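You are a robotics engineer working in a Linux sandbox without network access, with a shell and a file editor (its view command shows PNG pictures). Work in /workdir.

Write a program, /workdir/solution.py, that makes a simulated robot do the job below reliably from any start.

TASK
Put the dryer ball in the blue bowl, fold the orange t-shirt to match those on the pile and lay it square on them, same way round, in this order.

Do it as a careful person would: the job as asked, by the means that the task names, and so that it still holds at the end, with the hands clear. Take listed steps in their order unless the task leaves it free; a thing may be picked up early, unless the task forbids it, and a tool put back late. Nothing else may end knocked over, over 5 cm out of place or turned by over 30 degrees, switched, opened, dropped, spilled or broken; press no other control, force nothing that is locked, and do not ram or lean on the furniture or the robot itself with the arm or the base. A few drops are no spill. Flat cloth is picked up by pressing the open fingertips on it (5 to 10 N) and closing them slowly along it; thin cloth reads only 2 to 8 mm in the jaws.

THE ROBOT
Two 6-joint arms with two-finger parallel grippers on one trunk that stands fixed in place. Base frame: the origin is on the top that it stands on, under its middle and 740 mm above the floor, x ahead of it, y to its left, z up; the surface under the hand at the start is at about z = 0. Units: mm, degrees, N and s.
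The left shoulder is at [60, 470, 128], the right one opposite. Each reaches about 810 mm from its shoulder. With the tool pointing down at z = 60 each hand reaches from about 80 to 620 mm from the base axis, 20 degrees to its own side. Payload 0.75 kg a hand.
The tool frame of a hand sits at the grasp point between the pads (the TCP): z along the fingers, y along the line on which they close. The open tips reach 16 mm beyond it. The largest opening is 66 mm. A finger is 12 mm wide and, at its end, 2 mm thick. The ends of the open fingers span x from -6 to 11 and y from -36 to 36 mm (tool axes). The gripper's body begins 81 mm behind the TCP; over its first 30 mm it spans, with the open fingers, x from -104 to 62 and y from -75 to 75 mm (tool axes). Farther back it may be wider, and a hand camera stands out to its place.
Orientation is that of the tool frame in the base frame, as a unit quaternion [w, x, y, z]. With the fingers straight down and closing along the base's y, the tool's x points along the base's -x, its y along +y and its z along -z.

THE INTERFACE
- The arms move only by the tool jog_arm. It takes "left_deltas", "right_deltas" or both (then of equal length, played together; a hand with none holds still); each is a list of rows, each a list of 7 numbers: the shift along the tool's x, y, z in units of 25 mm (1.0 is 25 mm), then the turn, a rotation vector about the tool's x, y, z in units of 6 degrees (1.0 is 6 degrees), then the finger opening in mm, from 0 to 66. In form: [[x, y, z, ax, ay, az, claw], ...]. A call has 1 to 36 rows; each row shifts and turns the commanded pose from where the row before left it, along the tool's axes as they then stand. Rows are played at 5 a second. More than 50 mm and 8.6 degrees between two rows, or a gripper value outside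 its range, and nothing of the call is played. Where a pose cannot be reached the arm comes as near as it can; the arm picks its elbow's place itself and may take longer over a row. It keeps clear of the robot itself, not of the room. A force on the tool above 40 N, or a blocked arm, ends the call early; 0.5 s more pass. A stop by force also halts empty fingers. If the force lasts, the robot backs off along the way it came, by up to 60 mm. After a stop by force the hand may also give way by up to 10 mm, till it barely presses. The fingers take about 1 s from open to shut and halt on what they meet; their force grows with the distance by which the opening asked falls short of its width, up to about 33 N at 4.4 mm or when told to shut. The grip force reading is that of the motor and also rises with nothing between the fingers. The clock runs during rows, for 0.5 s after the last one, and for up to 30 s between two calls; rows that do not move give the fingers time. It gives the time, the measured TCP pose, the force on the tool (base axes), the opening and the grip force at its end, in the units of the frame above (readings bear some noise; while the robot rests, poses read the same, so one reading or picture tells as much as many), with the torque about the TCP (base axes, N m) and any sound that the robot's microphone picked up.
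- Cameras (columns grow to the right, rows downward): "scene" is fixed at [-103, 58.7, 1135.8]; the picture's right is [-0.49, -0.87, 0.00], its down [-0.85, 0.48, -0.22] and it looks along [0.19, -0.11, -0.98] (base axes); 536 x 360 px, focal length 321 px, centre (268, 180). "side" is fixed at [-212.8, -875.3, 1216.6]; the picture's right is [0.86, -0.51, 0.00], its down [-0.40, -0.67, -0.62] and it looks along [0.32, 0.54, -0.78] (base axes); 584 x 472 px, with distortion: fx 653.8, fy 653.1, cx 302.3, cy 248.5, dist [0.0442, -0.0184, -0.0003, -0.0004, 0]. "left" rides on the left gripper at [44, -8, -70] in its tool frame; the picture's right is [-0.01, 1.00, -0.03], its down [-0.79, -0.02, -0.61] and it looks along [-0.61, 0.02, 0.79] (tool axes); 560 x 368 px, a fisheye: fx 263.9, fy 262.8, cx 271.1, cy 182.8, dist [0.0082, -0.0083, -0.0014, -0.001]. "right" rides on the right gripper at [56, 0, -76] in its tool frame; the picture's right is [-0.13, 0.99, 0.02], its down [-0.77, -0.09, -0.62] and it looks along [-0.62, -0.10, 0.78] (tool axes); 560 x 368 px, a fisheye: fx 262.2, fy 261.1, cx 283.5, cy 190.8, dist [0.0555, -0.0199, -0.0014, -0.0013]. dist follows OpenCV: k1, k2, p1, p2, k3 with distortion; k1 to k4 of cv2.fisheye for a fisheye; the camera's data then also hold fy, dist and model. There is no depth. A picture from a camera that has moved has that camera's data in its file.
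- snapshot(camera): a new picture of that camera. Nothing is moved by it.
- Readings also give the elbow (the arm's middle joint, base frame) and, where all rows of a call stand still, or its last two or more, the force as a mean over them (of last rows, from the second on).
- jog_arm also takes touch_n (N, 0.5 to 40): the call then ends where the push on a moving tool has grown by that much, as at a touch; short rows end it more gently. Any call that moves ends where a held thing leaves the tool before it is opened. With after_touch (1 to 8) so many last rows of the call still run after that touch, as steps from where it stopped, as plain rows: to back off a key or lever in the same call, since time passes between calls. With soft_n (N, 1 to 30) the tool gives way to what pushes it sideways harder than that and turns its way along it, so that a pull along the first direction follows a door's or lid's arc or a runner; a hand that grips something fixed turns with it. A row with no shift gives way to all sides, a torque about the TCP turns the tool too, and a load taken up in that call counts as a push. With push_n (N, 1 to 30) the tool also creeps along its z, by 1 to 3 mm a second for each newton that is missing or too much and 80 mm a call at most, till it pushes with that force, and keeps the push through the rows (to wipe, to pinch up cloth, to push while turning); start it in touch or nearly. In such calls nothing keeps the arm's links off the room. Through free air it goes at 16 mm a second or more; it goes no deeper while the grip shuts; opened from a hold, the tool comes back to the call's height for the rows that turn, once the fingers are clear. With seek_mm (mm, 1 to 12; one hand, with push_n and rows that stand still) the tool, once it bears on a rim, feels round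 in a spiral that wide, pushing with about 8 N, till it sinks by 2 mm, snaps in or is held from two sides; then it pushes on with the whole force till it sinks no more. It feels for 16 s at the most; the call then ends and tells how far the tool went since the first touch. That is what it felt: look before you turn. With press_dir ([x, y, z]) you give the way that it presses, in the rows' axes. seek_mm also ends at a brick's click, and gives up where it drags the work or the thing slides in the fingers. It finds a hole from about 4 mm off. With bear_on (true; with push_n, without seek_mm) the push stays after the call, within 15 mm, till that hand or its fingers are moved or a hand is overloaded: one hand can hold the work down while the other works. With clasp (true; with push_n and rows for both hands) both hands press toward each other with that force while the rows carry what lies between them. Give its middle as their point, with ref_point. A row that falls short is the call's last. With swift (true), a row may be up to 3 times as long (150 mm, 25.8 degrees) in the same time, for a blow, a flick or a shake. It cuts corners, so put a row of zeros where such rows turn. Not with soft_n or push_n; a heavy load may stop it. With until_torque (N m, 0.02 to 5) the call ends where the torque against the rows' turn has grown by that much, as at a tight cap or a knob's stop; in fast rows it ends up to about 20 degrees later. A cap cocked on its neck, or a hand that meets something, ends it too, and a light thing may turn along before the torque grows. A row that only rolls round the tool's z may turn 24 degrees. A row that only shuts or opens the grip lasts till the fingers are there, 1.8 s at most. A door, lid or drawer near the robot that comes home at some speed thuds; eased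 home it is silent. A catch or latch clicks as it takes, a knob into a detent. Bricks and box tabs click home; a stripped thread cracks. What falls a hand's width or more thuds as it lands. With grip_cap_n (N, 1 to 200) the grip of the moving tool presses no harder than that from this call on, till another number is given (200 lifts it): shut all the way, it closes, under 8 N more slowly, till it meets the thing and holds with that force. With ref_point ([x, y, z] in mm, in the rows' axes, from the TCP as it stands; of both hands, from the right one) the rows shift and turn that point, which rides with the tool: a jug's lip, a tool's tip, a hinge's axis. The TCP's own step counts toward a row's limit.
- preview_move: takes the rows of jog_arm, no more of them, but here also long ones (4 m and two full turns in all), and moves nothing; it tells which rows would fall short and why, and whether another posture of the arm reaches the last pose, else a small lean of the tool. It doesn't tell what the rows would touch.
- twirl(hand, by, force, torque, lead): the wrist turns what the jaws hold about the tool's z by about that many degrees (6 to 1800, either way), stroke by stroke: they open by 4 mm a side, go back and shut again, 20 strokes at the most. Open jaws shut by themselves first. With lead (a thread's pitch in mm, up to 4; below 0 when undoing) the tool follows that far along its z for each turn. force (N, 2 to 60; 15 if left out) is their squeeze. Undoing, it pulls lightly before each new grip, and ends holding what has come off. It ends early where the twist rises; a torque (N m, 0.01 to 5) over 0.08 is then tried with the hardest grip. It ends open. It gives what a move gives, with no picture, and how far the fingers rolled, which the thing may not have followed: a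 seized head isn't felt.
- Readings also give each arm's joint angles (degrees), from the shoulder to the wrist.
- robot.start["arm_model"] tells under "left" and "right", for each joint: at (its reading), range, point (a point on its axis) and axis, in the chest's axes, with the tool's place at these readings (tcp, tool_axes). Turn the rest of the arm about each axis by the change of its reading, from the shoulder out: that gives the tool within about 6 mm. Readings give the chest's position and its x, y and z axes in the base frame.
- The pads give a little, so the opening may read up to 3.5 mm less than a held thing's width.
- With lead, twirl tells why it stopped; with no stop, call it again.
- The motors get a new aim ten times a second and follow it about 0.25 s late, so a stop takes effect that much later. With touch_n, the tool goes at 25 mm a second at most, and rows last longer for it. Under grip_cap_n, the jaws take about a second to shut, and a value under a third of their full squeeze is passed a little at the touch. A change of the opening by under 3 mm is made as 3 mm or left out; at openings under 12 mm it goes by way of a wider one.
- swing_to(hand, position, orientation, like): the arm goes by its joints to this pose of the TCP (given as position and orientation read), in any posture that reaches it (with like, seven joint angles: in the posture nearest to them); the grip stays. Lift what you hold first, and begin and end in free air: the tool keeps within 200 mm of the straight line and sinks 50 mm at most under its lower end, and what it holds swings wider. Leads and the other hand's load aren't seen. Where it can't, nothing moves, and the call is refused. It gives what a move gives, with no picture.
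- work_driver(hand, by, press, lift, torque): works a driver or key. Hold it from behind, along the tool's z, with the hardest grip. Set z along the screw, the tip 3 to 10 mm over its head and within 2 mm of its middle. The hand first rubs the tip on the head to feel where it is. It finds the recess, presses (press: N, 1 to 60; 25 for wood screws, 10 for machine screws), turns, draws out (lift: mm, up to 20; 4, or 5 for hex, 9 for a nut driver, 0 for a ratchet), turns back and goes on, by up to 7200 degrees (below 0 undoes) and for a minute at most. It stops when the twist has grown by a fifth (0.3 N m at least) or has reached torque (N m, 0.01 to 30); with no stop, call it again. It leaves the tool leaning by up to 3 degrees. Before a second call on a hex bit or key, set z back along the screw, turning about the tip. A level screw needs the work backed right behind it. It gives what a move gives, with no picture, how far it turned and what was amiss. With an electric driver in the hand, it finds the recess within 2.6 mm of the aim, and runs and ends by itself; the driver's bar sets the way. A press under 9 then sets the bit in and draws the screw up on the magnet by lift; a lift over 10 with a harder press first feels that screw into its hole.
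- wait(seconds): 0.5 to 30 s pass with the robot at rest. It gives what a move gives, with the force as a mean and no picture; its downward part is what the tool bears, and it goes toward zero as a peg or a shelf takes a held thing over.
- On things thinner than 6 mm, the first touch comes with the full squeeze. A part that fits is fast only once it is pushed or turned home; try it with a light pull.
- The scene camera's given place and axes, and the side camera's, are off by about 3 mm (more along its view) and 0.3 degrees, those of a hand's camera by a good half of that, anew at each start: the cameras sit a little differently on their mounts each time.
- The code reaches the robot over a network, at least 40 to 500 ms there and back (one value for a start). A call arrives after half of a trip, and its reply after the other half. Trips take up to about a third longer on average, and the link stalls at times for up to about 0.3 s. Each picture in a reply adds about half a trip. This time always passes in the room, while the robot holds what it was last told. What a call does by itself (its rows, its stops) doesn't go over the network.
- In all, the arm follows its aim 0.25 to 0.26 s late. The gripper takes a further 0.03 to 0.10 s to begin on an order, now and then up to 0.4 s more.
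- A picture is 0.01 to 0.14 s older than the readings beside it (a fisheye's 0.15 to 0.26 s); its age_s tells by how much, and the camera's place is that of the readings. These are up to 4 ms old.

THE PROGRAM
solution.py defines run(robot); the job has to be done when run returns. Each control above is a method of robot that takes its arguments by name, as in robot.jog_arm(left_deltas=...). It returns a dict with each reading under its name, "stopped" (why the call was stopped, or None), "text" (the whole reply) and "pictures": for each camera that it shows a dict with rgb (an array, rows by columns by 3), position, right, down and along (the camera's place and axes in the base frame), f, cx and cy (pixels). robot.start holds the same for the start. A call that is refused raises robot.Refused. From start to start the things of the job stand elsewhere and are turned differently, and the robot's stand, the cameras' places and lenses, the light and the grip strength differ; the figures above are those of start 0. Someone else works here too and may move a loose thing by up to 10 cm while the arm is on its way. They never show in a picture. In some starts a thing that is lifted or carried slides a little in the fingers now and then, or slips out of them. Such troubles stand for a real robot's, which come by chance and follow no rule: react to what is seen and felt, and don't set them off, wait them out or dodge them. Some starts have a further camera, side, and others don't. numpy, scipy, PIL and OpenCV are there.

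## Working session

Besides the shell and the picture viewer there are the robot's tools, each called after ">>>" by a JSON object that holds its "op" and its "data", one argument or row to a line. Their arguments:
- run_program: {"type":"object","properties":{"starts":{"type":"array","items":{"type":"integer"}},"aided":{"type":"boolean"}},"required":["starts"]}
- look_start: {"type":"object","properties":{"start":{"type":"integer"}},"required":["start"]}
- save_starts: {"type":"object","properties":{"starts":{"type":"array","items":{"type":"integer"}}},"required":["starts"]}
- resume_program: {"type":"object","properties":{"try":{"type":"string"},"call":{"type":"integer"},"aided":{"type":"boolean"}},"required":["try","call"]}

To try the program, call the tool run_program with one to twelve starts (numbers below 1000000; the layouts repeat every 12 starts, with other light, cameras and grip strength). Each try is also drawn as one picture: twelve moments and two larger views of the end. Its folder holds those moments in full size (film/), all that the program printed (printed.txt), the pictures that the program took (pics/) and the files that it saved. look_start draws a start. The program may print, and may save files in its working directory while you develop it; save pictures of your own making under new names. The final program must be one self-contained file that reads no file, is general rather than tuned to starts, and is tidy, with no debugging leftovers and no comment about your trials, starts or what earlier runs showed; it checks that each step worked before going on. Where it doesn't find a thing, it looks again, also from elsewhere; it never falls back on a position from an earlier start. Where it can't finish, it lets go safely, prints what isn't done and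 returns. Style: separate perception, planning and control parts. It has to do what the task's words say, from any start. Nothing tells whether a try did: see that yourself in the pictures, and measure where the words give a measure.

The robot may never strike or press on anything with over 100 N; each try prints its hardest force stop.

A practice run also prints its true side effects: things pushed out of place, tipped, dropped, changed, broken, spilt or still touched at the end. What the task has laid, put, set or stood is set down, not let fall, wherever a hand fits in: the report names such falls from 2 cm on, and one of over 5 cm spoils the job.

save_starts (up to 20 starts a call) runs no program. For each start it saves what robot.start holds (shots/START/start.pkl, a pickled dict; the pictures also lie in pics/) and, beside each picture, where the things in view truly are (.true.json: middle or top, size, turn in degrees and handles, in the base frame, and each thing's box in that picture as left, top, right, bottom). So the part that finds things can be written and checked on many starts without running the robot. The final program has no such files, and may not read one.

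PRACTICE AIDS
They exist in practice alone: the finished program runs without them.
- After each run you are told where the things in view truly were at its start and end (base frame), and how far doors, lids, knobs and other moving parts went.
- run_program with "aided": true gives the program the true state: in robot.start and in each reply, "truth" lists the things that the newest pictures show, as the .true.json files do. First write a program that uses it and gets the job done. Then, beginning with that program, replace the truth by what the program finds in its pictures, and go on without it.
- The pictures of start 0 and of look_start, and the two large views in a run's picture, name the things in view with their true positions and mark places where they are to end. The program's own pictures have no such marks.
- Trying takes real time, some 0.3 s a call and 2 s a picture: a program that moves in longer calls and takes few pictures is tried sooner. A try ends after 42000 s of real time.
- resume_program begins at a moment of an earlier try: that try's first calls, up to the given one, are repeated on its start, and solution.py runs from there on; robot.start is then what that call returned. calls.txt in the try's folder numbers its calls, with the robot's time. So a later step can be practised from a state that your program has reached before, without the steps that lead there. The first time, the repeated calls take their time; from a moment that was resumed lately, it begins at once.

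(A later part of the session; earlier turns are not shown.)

```bash
cd /workdir && ls && wc -l src/*.py exp.py && cat mk && ls tools
```

```text
exp.py
mk
pics
runs
shots
solution.py
src
start0
tools
v
  178 src/1_geometry.py
  377 src/2_perception.py
  394 src/3_planning.py
  200 src/4_control.py
  140 src/5_task.py
  118 src/x_base.py
   44 src/x_debug.py
   90 src/x_exp.py
   40 exp.py
 1581 total
#!/bin/sh
cd /workdir; cat src/[1-5]_*.py src/x_debug.py exp.py > solution.py; date
__pycache__
cam.py
crop.py
ed.py
end.py
fake.py
fin.py
fitarm.py
fx.py
gr
lg
m.py
mm.py
pr
rr.py
sd.py
st.py
st2.py
```

```bash
cd /workdir && cat src/1_geometry.py
```

```text
"""Put the dryer ball in the bowl, then spread, fold and stack the orange t-shirt.

Lengths are in mm and angles in degrees. Places are given in the world frame: the base frame
as the scene camera sees it, with the table top at z = 0.
"""
from collections import namedtuple
from contextlib import suppress
from itertools import product

import cv2
import numpy as np
from scipy import ndimage
from scipy.spatial import cKDTree
from scipy.spatial.transform import Rotation

# ======================================================================================
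# Geometry
# ======================================================================================

HANDS = ("left", "right")
SIDE = {"left": 1, "right": -1}
SHOULDER = {"left": np.array([60.0, 470.0, 128.0]), "right": np.array([60.0, -470.0, 128.0])}
UPPER_ARM, FOREARM, WRIST_TO_TIP = 305.9, 300.0, 215.7
TCP_TO_TIP = np.array([0.0, 0.0, 16.0])
UP = np.array([0.0, 0.0, 1.0])
TRUNK_RADIUS, ARM_FOOT_RADIUS = 55.0, 100.0


class Setback(Exception):
    """A step did not go as planned."""


def unit(vector):
    return np.asarray(vector, float) / max(np.linalg.norm(vector), 1e-9)


def heading(angle):
    return np.array([np.cos(np.radians(angle)), np.sin(np.radians(angle))])


def bearing(vector):
    return float(np.degrees(np.arctan2(vector[1], vector[0])))


def wrapped(angle, period=360.0):
    return (angle + period / 2) % period - period / 2


def at_height(point, z):
    return np.array([point[0], point[1], z], float)


def swung(lean, toward):
    """The rotation that swings downward fingertips by an angle toward a bearing."""
    x, y = heading(toward)
    return Rotation.from_rotvec([lean * y, -lean * x, 0.0], degrees=True)


def tool(yaw, lean=0.0, toward=0.0):
    """Fingers down and turned by yaw; their tips then swung by lean toward a bearing."""
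    return swung(lean, toward) * Rotation.from_euler("yz", [180.0, yaw], degrees=True)


def yaw_of(turn):
    x, y, _, _ = turn.as_quat()
    return wrapped(-2 * np.degrees(np.arctan2(x, y)))


def reach(hand, points):
    return np.linalg.norm(np.asarray(points)[..., :2] - SHOULDER[hand][:2], axis=-1)


def reach_bearing(hand, point):
    return bearing(np.asarray(point)[:2] - SHOULDER[hand][:2])


class Frame:
    """A place and a direction on the table, with coordinates along it and to its left."""

    def __init__(self, origin, angle):
        self.origin = np.array(origin[:2], float)
        self.angle = float(wrapped(angle))
        self.along, self.across = heading(angle), heading(angle + 90)

    def point(self, along, across, z=0.0):
        return at_height(self.origin + along * self.along + across * self.across, z)

    def to_world(self, points):
        return self.origin + np.asarray(points, float) @ np.array([self.along, self.across])

    def to_local(self, points):
        return self.turned_in(np.asarray(points, float)[..., :2] - self.origin)

    def turned_in(self, vectors):
        return vectors @ np.array([self.along, self.across]).T


class Posture:
    """The elbow-up posture of an arm for a pose of its fingertips."""

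    def __init__(self, hand, tip, turn):
        _, closing, fingers = turn.as_matrix().T
        shoulder = SHOULDER[hand]
        wrist = np.asarray(tip, float) - WRIST_TO_TIP * fingers
        span = wrist - shoulder
        self.stretch = float(np.linalg.norm(span))
        length = min(self.stretch, UPPER_ARM + FOREARM - 0.1)
        rise = np.arctan2(span[2], np.hypot(span[0], span[1]))
        upper = rise + np.arccos((UPPER_ARM**2 + length**2 - FOREARM**2) / (2 * UPPER_ARM * length))
        outward = unit(at_height(span, 0))
        hinge = np.cross(UP, outward)
        elbow = shoulder + UPPER_ARM * (np.cos(upper) * outward + np.sin(upper) * UP)
        forearm = unit(wrist - elbow)
        wrist_hinge = unit(np.cross(forearm, fingers))
        self.upper_arm_rise = np.degrees(upper)
        self.wrist_bend = np.degrees(np.arccos(np.clip(forearm @ fingers, -1, 1)))
        self.bent_down = np.cross(forearm, fingers) @ hinge > -0.15
        self.roll = np.degrees(np.arctan2(np.cross(wrist_hinge, closing) @ fingers,
                                          wrist_hinge @ closing))
        self.axes = np.array([UP, hinge, hinge, forearm, wrist_hinge, fingers])
        self.pivots = np.array([shoulder, shoulder, elbow, wrist, wrist, wrist])

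    def feasible(self):
        return (self.stretch < 595 and self.upper_arm_rise > 10 and self.bent_down
                and 20 < self.wrist_bend < 123 and abs(self.roll) < 172)

    def twists(self):
        """The hand's twist (turn, shift) for an offset of each joint and of the arm's foot."""
        return np.block([[self.axes.T, np.zeros((3, 3))],
                         [np.cross(self.pivots, self.axes).T, np.eye(3)]])


class Picture:
    """An image together with the model of the camera that took it."""

    def __init__(self, data):
        self.rgb = np.asarray(data["rgb"], np.float32)
        self.position = np.array(data["position"], float)
        self.axes = np.array([data["right"], data["down"], data["along"]], float)
        self.focal = np.array([data["f"], data.get("fy", data["f"])], float)
        self.centre = np.array([data["cx"], data["cy"]], float) - 0.5
        self.fisheye = data.get("model") == "fisheye"
        self.dist = np.array(data.get("dist", np.zeros(5)), float)

    def displace(self, spin, shift):
        self.position = self.position + shift + np.cross(spin, self.position)
        self.axes = Rotation.from_rotvec(spin).apply(self.axes)

    def project(self, points):
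        """Pixels of the points; far outside the image for those that the lens does not show."""
        x, y, z = np.moveaxis((np.asarray(points, float) - self.position) @ self.axes.T, -1, 0)
        k = self.dist
        radius = np.maximum(np.hypot(x, y), 1e-9)
        angle = np.arctan2(radius, z)
        if self.fisheye:
            scale = angle * np.polyval([*k[3::-1], 1.0], angle**2) / radius
            a, b = x * scale, y * scale
        else:
            x, y = x / np.maximum(z, 1.0), y / np.maximum(z, 1.0)
            r2 = x * x + y * y
            scale = 1 + r2 * (k[0] + r2 * (k[1] + r2 * k[4]))
            a = x * scale + 2 * k[2] * x * y + k[3] * (r2 + 2 * x * x)
            b = y * scale + 2 * k[3] * x * y + k[2] * (r2 + 2 * y * y)
        pixels = np.stack([a, b], -1) * self.focal + self.centre
        return np.where((angle < 0.98)[..., None], pixels, -1e4)

    def shows(self, pixels, margin=2):
        size = np.array(self.rgb.shape[1::-1])
        return np.all((pixels >= margin) & (pixels <= size - 1 - margin), axis=-1)

    def rays(self, pixels):
        points = ((np.asarray(pixels, float) - self.centre) / self.focal).reshape(-1, 1, 2)
        undistort = cv2.fisheye.undistortPoints if self.fisheye else cv2.undistortPoints
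        flat = undistort(points, np.eye(3), self.dist).reshape(-1, 2)
        rays = np.column_stack([flat, np.ones(len(flat))]) @ self.axes
        return rays / np.linalg.norm(rays, axis=1, keepdims=True)
```

```bash
cd /workdir && cat src/2_perception.py
```

```text
# ======================================================================================
# Perception
# ======================================================================================

CELL = 2.0
GRID_ORIGIN = np.array([-240.0, -620.0])
GRID = GRID_ORIGIN + CELL * np.moveaxis(np.indices((430, 620)), 0, -1)
CLOTH_LEVEL, BOWL_RIM, PILE_TOP = 4.0, 40.0, 60.0

Outline = namedtuple("Outline", "points normals")
Round = namedtuple("Round", "centre radius")
Box = namedtuple("Box", "frame length width")
Body = namedtuple("Body", "frame width match")


def sampled(image, pixels):
    pixels = pixels.astype(np.float32)
    return cv2.remap(image, pixels[..., 0], pixels[..., 1], cv2.INTER_LINEAR)


def level_points(xs, ys, z):
    x, y = np.meshgrid(xs, ys, indexing="ij")
    return np.dstack([x, y, np.full(x.shape, z)]).astype(float)


def balanced(picture):
    """The image relative to the table's colour: that of the pale, grey spots between the arms."""
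    pixels = picture.project(level_points(range(-150, 440, 10), range(-520, 520, 10), 0))
    colours = sampled(picture.rgb, pixels)[picture.shows(pixels)]
    colours = colours[np.ptp(colours, axis=1) < 0.3 * colours.max(axis=1)]
    if len(colours) < 10:
        return picture.rgb / 190
    light = colours.sum(axis=1)
    return picture.rgb / np.median(colours[light > 0.7 * np.percentile(light, 97)], axis=0)


def from_above(picture, z):
    """The picture redrawn on the grid for things at height z, and the cells that it shows."""
    pixels = picture.project(np.dstack([GRID, np.full(GRID.shape[:2], z)]))
    return sampled(balanced(picture), pixels), picture.shows(pixels)


def pale(colours, least):
    return (colours.min(axis=-1) > least) & (np.ptp(colours, axis=-1) < 0.22 * colours.max(axis=-1))


def deep_blue(colours):
    red, green, blue = np.moveaxis(colours, -1, 0)
    return (blue > 1.35 * red + 0.05) & (blue > 1.2 * green) & (blue > 0.35)


def teal(colours):
    red, green, blue = np.moveaxis(colours, -1, 0)
    return (green > 1.3 * red + 0.05) & (blue > 1.2 * red) & (blue < 1.3 * green)


def orange(colours):
    """Where the colours are at least half way from the table's to the shirt's."""
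    red, green, blue = np.moveaxis(colours, -1, 0)
    warmth = (red - blue) / (red + 0.05)
    core = (warmth > 0.33) & (red > 1.1 * green) & (red > 0.6)
    level = np.median(warmth[core]) if core.sum() > 50 else 0.6
    return (warmth > 0.5 * level) & (red > green) & (red > 0.25)


def largest(mask):
    labels, count = ndimage.label(mask)
    return labels == 1 + np.argmax(np.bincount(labels.ravel())[1:]) if count else mask


def border(mask, smoothing=1.5):
    """The outer border of a mask's largest part as (row, column), with its outward normals."""
    contours, _ = cv2.findContours(mask.astype(np.uint8), cv2.RETR_EXTERNAL, cv2.CHAIN_APPROX_NONE)
    cells = max(contours, key=cv2.contourArea)[:, 0, ::-1].astype(float)
    tangents = ndimage.gaussian_filter1d(cells, 2.5 * smoothing, axis=0, order=1, mode="wrap")
    normals = tangents[:, ::-1] * [1, -1]
    normals /= np.maximum(np.linalg.norm(normals, axis=1, keepdims=True), 1e-9)
    cells = ndimage.gaussian_filter1d(cells, smoothing, axis=0, mode="wrap")
    return Outline(cells + 0.5 * normals, normals)


def outline_of(mask):
    cells, normals = border(mask)
    return Outline(GRID_ORIGIN + CELL * cells, normals)


def area(mask):
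    return mask.sum() * CELL**2


def whole_patch(mask, seen, least_area):
    """The largest patch of a mask with its holes filled, unless it is small or partly unseen."""
    patch = ndimage.binary_fill_holes(largest(ndimage.binary_opening(mask & seen, iterations=2)))
    cut_off = (ndimage.binary_dilation(patch, iterations=2) & ~seen).any()
    return None if cut_off or area(patch) < least_area else patch


def box_around(mask, toward):
    """The rectangle that a mask's straight edges follow, its length roughly toward a bearing."""
    points, normals = outline_of(mask)
    facing = np.degrees(np.arctan2(normals[:, 1], normals[:, 0]))
    angle = cv2.minAreaRect(points.astype(np.float32))[2]
    for _ in range(3):
        misses = wrapped(facing - angle, 90)
        angle += np.average(misses, weights=np.exp(-(misses / 14) ** 2))
    frame = Frame((0, 0), toward + wrapped(angle - toward, 90))
    low, high = np.percentile(frame.to_local(points), [2, 98], axis=0)
    return Box(Frame(frame.to_world((low + high) / 2), frame.angle), *(high - low))


def ball_rims(picture, image, centres, radius, step):
    """The image's values, every step degrees, round the outlines of balls at these centres."""
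    sight = centres - picture.position
    first = np.cross(sight, [0.0, 1.0, 0.0])
    first, second = (v / np.linalg.norm(v, axis=1, keepdims=True)
                     for v in (first, np.cross(sight, first)))
    cos, sin = heading(np.arange(0, 360, step))[..., None]
    spokes = cos * first[:, None] + sin * second[:, None]
    return sampled(image, picture.project(centres[:, None] + radius * spokes))


def contrast(first, second):
    """The squared difference between colours, in which tint counts for more than brightness."""
    step = first - second
    return np.sum(step**2, axis=-1) + 12 * (step[..., 0] - step[..., 2]) ** 2


def roundness(picture, colours, centres, radius, band, step):
    """The share of each ball's outline that shows as an edge between pale colours."""
    inner, rim, outer, beyond = (ball_rims(picture, colours, centres, radius + offset, step)
                                 for offset in (-band, 0, band, 13))
    across = contrast(inner, outer)
    along = contrast(np.roll(rim, 1, axis=1), np.roll(rim, -1, axis=1))
    along *= (2.5 * band / (radius * np.radians(step))) ** 2
    edges = (across - along) / (across + along + 0.025**2)
    return np.mean(edges * (pale(inner, 0.45) & pale(outer, 0.35) & pale(beyond, 0.4)), axis=1)


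def fit_ball(picture, colours, rough):
    band = max(2.0, 1.3 * np.linalg.norm(rough - picture.position) / picture.focal[0])
    near, fits = np.arange(-8, 8.1, 1.0), []
    for radius in np.arange(23.0, 31.0):
        centres = level_points(rough[0] + near, rough[1] + near, radius).reshape(-1, 3)
        scores = roundness(picture, colours, centres, radius, band, 7.5)
        fits.append((scores.max(), Round(centres[np.argmax(scores), :2], radius)))
    return max(fits, key=lambda fit: fit[0])


def find_ball(picture, expected=None):
    """The ball on the open table. Where it is expected, a fainter outline will do."""
    colours = cv2.GaussianBlur(balanced(picture), (0, 0), 1.0)
    centres = level_points(range(-160, 480, 5), range(-560, 560, 5), 26).reshape(-1, 3)
    centres = centres[(np.abs(centres[:, 1]) < 380) | (centres[:, 0] > 160)]
    centres = centres[np.linalg.norm(centres[:, :2], axis=1) > TRUNK_RADIUS + 20]
    plain = pale(colours, 0.7).astype(np.float32)
    centres = centres[ball_rims(picture, plain, centres, 10, 45).mean(axis=1) > 0.8]
    if not len(centres):
        return None
    centres, fits = centres[np.argsort(-roundness(picture, colours, centres, 26, 3.5, 15))], []
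    while len(centres) and len(fits) < 7:
        fits.append(fit_ball(picture, colours, centres[0]))
        centres = centres[np.linalg.norm(centres - centres[0], axis=1) > 11]
    score, ball = max(fits, key=lambda fit: fit[0])
    log("   ball", round(float(score), 2), ball.centre); find_ball.fits = fits
    likely = expected is not None and np.linalg.norm(ball.centre - expected) < 35
    return ball if score > (0.22 if likely else 0.42) else None


def glimpse(picture, colour, z):
    """The middle of the largest patch of a colour, even if the picture shows only part of it."""
    colours, seen = from_above(picture, z)
    patch = largest(ndimage.binary_opening(colour(colours) & seen, iterations=2))
    return GRID[patch].mean(axis=0) if area(patch) > 1500 else None


def find_bowl(picture):
    colours, seen = from_above(picture, BOWL_RIM)
    patch = whole_patch(deep_blue(colours), seen, 4000)
    if patch is None:
        return None
    centre, radius = cv2.minEnclosingCircle(outline_of(patch).points.astype(np.float32))
    hull = cv2.contourArea(cv2.convexHull(GRID[patch].astype(np.float32)))
    return Round(np.array(centre), radius) if hull > 0.75 * np.pi * radius**2 else None


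def holds_ball(picture, bowl):
    colours, _ = from_above(picture, BOWL_RIM)
    inside = np.linalg.norm(GRID - bowl.centre, axis=-1) < bowl.radius - 6
    return area(ndimage.binary_opening(pale(colours, 0.7) & inside, iterations=3)) > 800


def find_pile(picture):
    """The pile's top shirt, with its frame pointing from the collar to the fold."""
    colours, seen = from_above(picture, PILE_TOP)
    stack = whole_patch(teal(colours), seen, 30000)
    if stack is None:
        return None
    light = colours[..., 1]
    top = whole_patch(stack & (light > 0.75 * np.median(light[stack])), seen, 28000)
    if top is None or area(top & pale(colours, 0.7)) < 500:
        return None
    toward_print = GRID[top & pale(colours, 0.7)].mean(axis=0) - GRID[top].mean(axis=0)
    pile = box_around(top, bearing(toward_print))
    return pile if area(top) > 0.87 * pile.length * pile.width else None


def find_front_edge(picture):
    """A frame on the table's front edge, pointing outward."""
    colours = balanced(picture)
    distances, angles = np.arange(380, 600, 2), np.arange(-10, 10.1, 0.5)
    votes = np.zeros((len(angles), len(distances)))
    for row, angle in zip(votes, angles):
        points = level_points(distances, range(-500, 500, 8), 0)
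        points[..., :2] = Frame((0, 0), angle).to_world(points[..., :2])
        pixels = picture.project(points)
        strip, seen = sampled(colours, pixels), picture.shows(pixels)
        step = np.abs(strip[6:] - strip[:-6]).max(axis=2)
        valid = seen[6:] & seen[:-6] & pale(strip[:-6], 0.7)
        row[3:-3] = (np.tanh(step / 0.1) * valid).sum(axis=1) / (valid.sum(axis=1) + 30)
    votes = ndimage.gaussian_filter(votes, 1.0)
    angle, distance = np.unravel_index(np.argmax(votes), votes.shape)
    edge = Frame(distances[distance] * heading(angles[angle]), angles[angle])
    log("   edge", round(votes.max(), 2))
    return edge if votes.max() > 0.35 else None


class Shirt:
    """The orange shirt from above. Later pictures fill in what the earlier ones do not show."""

    def __init__(self, pictures, z=CLOTH_LEVEL):
        cloth, white, known = np.zeros((3, *GRID.shape[:2]), bool)
        near = (np.abs(GRID[..., 1]) < 590) & (GRID[..., 0] > -150)
        for picture in pictures:
            colours, seen = from_above(picture, z)
            fresh = seen & (colours.max(axis=2) > 0.45) & ~ndimage.binary_erosion(known, iterations=2)
            cloth |= fresh & orange(colours * near[..., None])
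            white |= fresh & pale(colours, 0.85)
            known |= fresh
        cloth = largest(ndimage.binary_opening(cloth))
        self.mask = ndimage.binary_fill_holes(cloth)
        self.area = area(self.mask)
        self.printed = self.mask & white
        self.outline = outline_of(self.mask) if self.mask.any() else None
        unknown = ndimage.binary_opening(~known & ~self.mask, iterations=8)
        self.cut_off = GRID[self.mask & ndimage.binary_dilation(unknown, iterations=3)]

    def extent(self, point, direction):
        """How far the cloth goes from a point on it toward a bearing."""
        line = point[:2] + np.outer(np.arange(600), heading(direction))
        covered = ndimage.map_coordinates(self.mask, ((line - GRID_ORIGIN) / CELL).T, order=0)
        return float(np.argmin(covered))


def shirt_edge_rays(picture):
    """Rays of a hand camera to where the shirt borders on the bare table."""
    colours = cv2.GaussianBlur(balanced(picture), (0, 0), 1.0)
    cloth = ndimage.binary_opening(orange(colours), iterations=2)
    table = pale(colours, 0.55) & ~cloth
    edge = cloth & ~ndimage.binary_erosion(cloth, border_value=1)
    edge &= ndimage.binary_dilation(ndimage.binary_erosion(table, iterations=2), iterations=5)
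    pixels = np.argwhere(edge)[::3, ::-1]
    return picture.rays(pixels) if len(pixels) else np.zeros((0, 3))


def fit_body(outline, widths=(265, 345), length=200):
    """The hem and the two sides next to it: a frame at the hem's middle, toward the neck."""
    steps = np.linalg.norm(outline.points - np.roll(outline.points, 1, axis=0), axis=1)
    best = None
    for angle in np.arange(0.0, 360.0, 1.0):
        frame = Frame((0, 0), angle)
        along, across = frame.to_local(outline.points).T
        facing = frame.turned_in(outline.normals)
        hem = (facing[:, 0] < -0.85) & (along < along.min() + 40)
        if hem.sum() < 20:
            continue
        start = np.median(along[hem])
        beside = along < start + length
        sides = [beside & (sign * facing[:, 1] > 0.85) for sign in (1, -1)]
        if min(side.sum() for side in sides) < 15:
            continue
        left, right = (np.median(across[side]) for side in sides)
        if not widths[0] < left - right < widths[1]:
            continue
        stray = beside & ((across > left + 20) | (across < right - 20))
        misses = np.select([hem, *sides], [along - start, across - left, across - right], 1e3)
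        matched = steps @ np.where(stray, -1.0, 1 / (1 + (misses / 10) ** 2))
        match = matched / (left - right + 2 * length)
        if best is None or match > best.match:
            best = Body(Frame(frame.point(start, (left + right) / 2), angle), left - right, match)
    return best


def find_sleeves(outline):
    """Frames at the two cuffs of a heap, pointing out of the sleeves.

    A dropped shirt fans out between two straight flanks, and each of them ends in a sleeve.
    """
    def flank_length(angle):
        out = outline.points @ heading(angle)
        return np.sum((out > out.max() - 12) & (outline.normals @ heading(angle) > 0.9))

    lengths = {angle: flank_length(angle) for angle in range(0, 360, 4)}
    flanks = max(((angle, (angle + spread) % 360) for angle in lengths for spread in range(96, 144, 4)),
                 key=lambda pair: lengths[pair[0]] * lengths[pair[1]])
    cuffs = []
    for angle, sign in zip(flanks, (1, -1)):
        frame = Frame((0, 0), angle - 90 * sign)
        along, out = (frame.to_local(outline.points) * [1, sign]).T
        end = along[out > out.max() - 32].max()
        cuffs.append(Frame(frame.point(end, sign * (out.max() - 23)), frame.angle))
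    return cuffs


def find_corner(shirt, hem, direction):
    """A frame on the hem's corner that lies farthest in a direction, pointing out of the cloth."""
    points = shirt.outline.points[hem.to_local(shirt.outline.points)[:, 0] < 110]
    corner = points[np.argmax(points @ direction)]
    cloth = GRID[shirt.mask & (np.linalg.norm(GRID - corner, axis=-1) < 45)]
    return Frame(corner, bearing(corner - cloth.mean(axis=0)))


class Calibration:
    """Running estimate of how an arm's true place differs from its readings."""

    def __init__(self, hand):
        self.hand = hand
        self.offsets = np.zeros(9)
        spread = np.r_[np.radians([0.6, 0.5, 0.7, 2.0, 2.0, 2.0]), 7.0, 7.0, 7.0]
        self.information = np.diag(spread**-2.0)

    def error(self, tip, turn):
        """The turn about the origin and the shift that lead from a reading to the true pose."""
        return (Posture(self.hand, tip, turn).twists() @ self.offsets).reshape(2, 3)

    def corrected(self, tip, turn, sign=1):
        """The true pose for a pose as read; with sign -1, the reading for a true pose."""
        spin, shift = sign * self.error(tip, turn)
        return tip + shift + np.cross(spin, tip), Rotation.from_rotvec(spin) * turn

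    def observe_height(self, tip, turn, z, spread=1.5):
        """Take in that the fingertips, read at this pose, are truly at height z."""
        slope = np.r_[np.cross(tip, UP), UP] @ Posture(self.hand, tip, turn).twists()
        self.information += np.outer(slope, slope) / spread**2
        miss = z - tip[2] - slope @ self.offsets
        self.offsets += np.linalg.solve(self.information, slope * miss / spread**2)

    def observe_outline(self, tip, turn, eye, rays, outline, z=CLOTH_LEVEL, spread=2.5):
        """Take in that rays of the hand camera, as read, truly end on a known outline."""
        twists = Posture(self.hand, tip, turn).twists()
        tree = cKDTree(outline.points)
        rays = rays[rays[:, 2] < -0.45]
        if len(rays) < 20:
            return
        offsets = self.offsets
        for tolerance in (25, 18, 12, 8, 6, 5, 5):
            spin, shift = np.split(twists @ offsets, 2)
            origin, turned = eye + shift + np.cross(spin, eye), Rotation.from_rotvec(spin).apply(rays)
            ranges = (z - origin[2]) / turned[:, 2]
            points = origin + turned * ranges[:, None]
            gaps, nearest = tree.query(points[:, :2])
            normals = outline.normals[nearest]
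            misses = np.sum((points[:, :2] - outline.points[nearest]) * normals, axis=1)
            slant = -np.sum(normals * turned[:, :2], axis=1) / turned[:, 2]
            pull = np.column_stack([normals, slant])
            slopes = np.hstack([np.cross(points, pull), pull]) @ twists
            # Points within a few cm of each other share their error, so they count as one.
            crowd = cKDTree(points).query_ball_point(points, 25.0, return_length=True)
            weights = 1 / (crowd * spread**2 * (1 + 4 * slant**2) * (1 + (gaps / tolerance) ** 2) ** 2)
            gained = slopes.T @ (weights[:, None] * slopes)
            offsets = offsets - np.linalg.solve(
                self.information + gained,
                slopes.T @ (weights * misses) + self.information @ (offsets - self.offsets))
        log("   cal", self.hand, round(np.median(gaps), 1), np.degrees(offsets[:6]), offsets[6:])
        if np.median(gaps) < 5:
            self.offsets, self.information = offsets, self.information + gained
```

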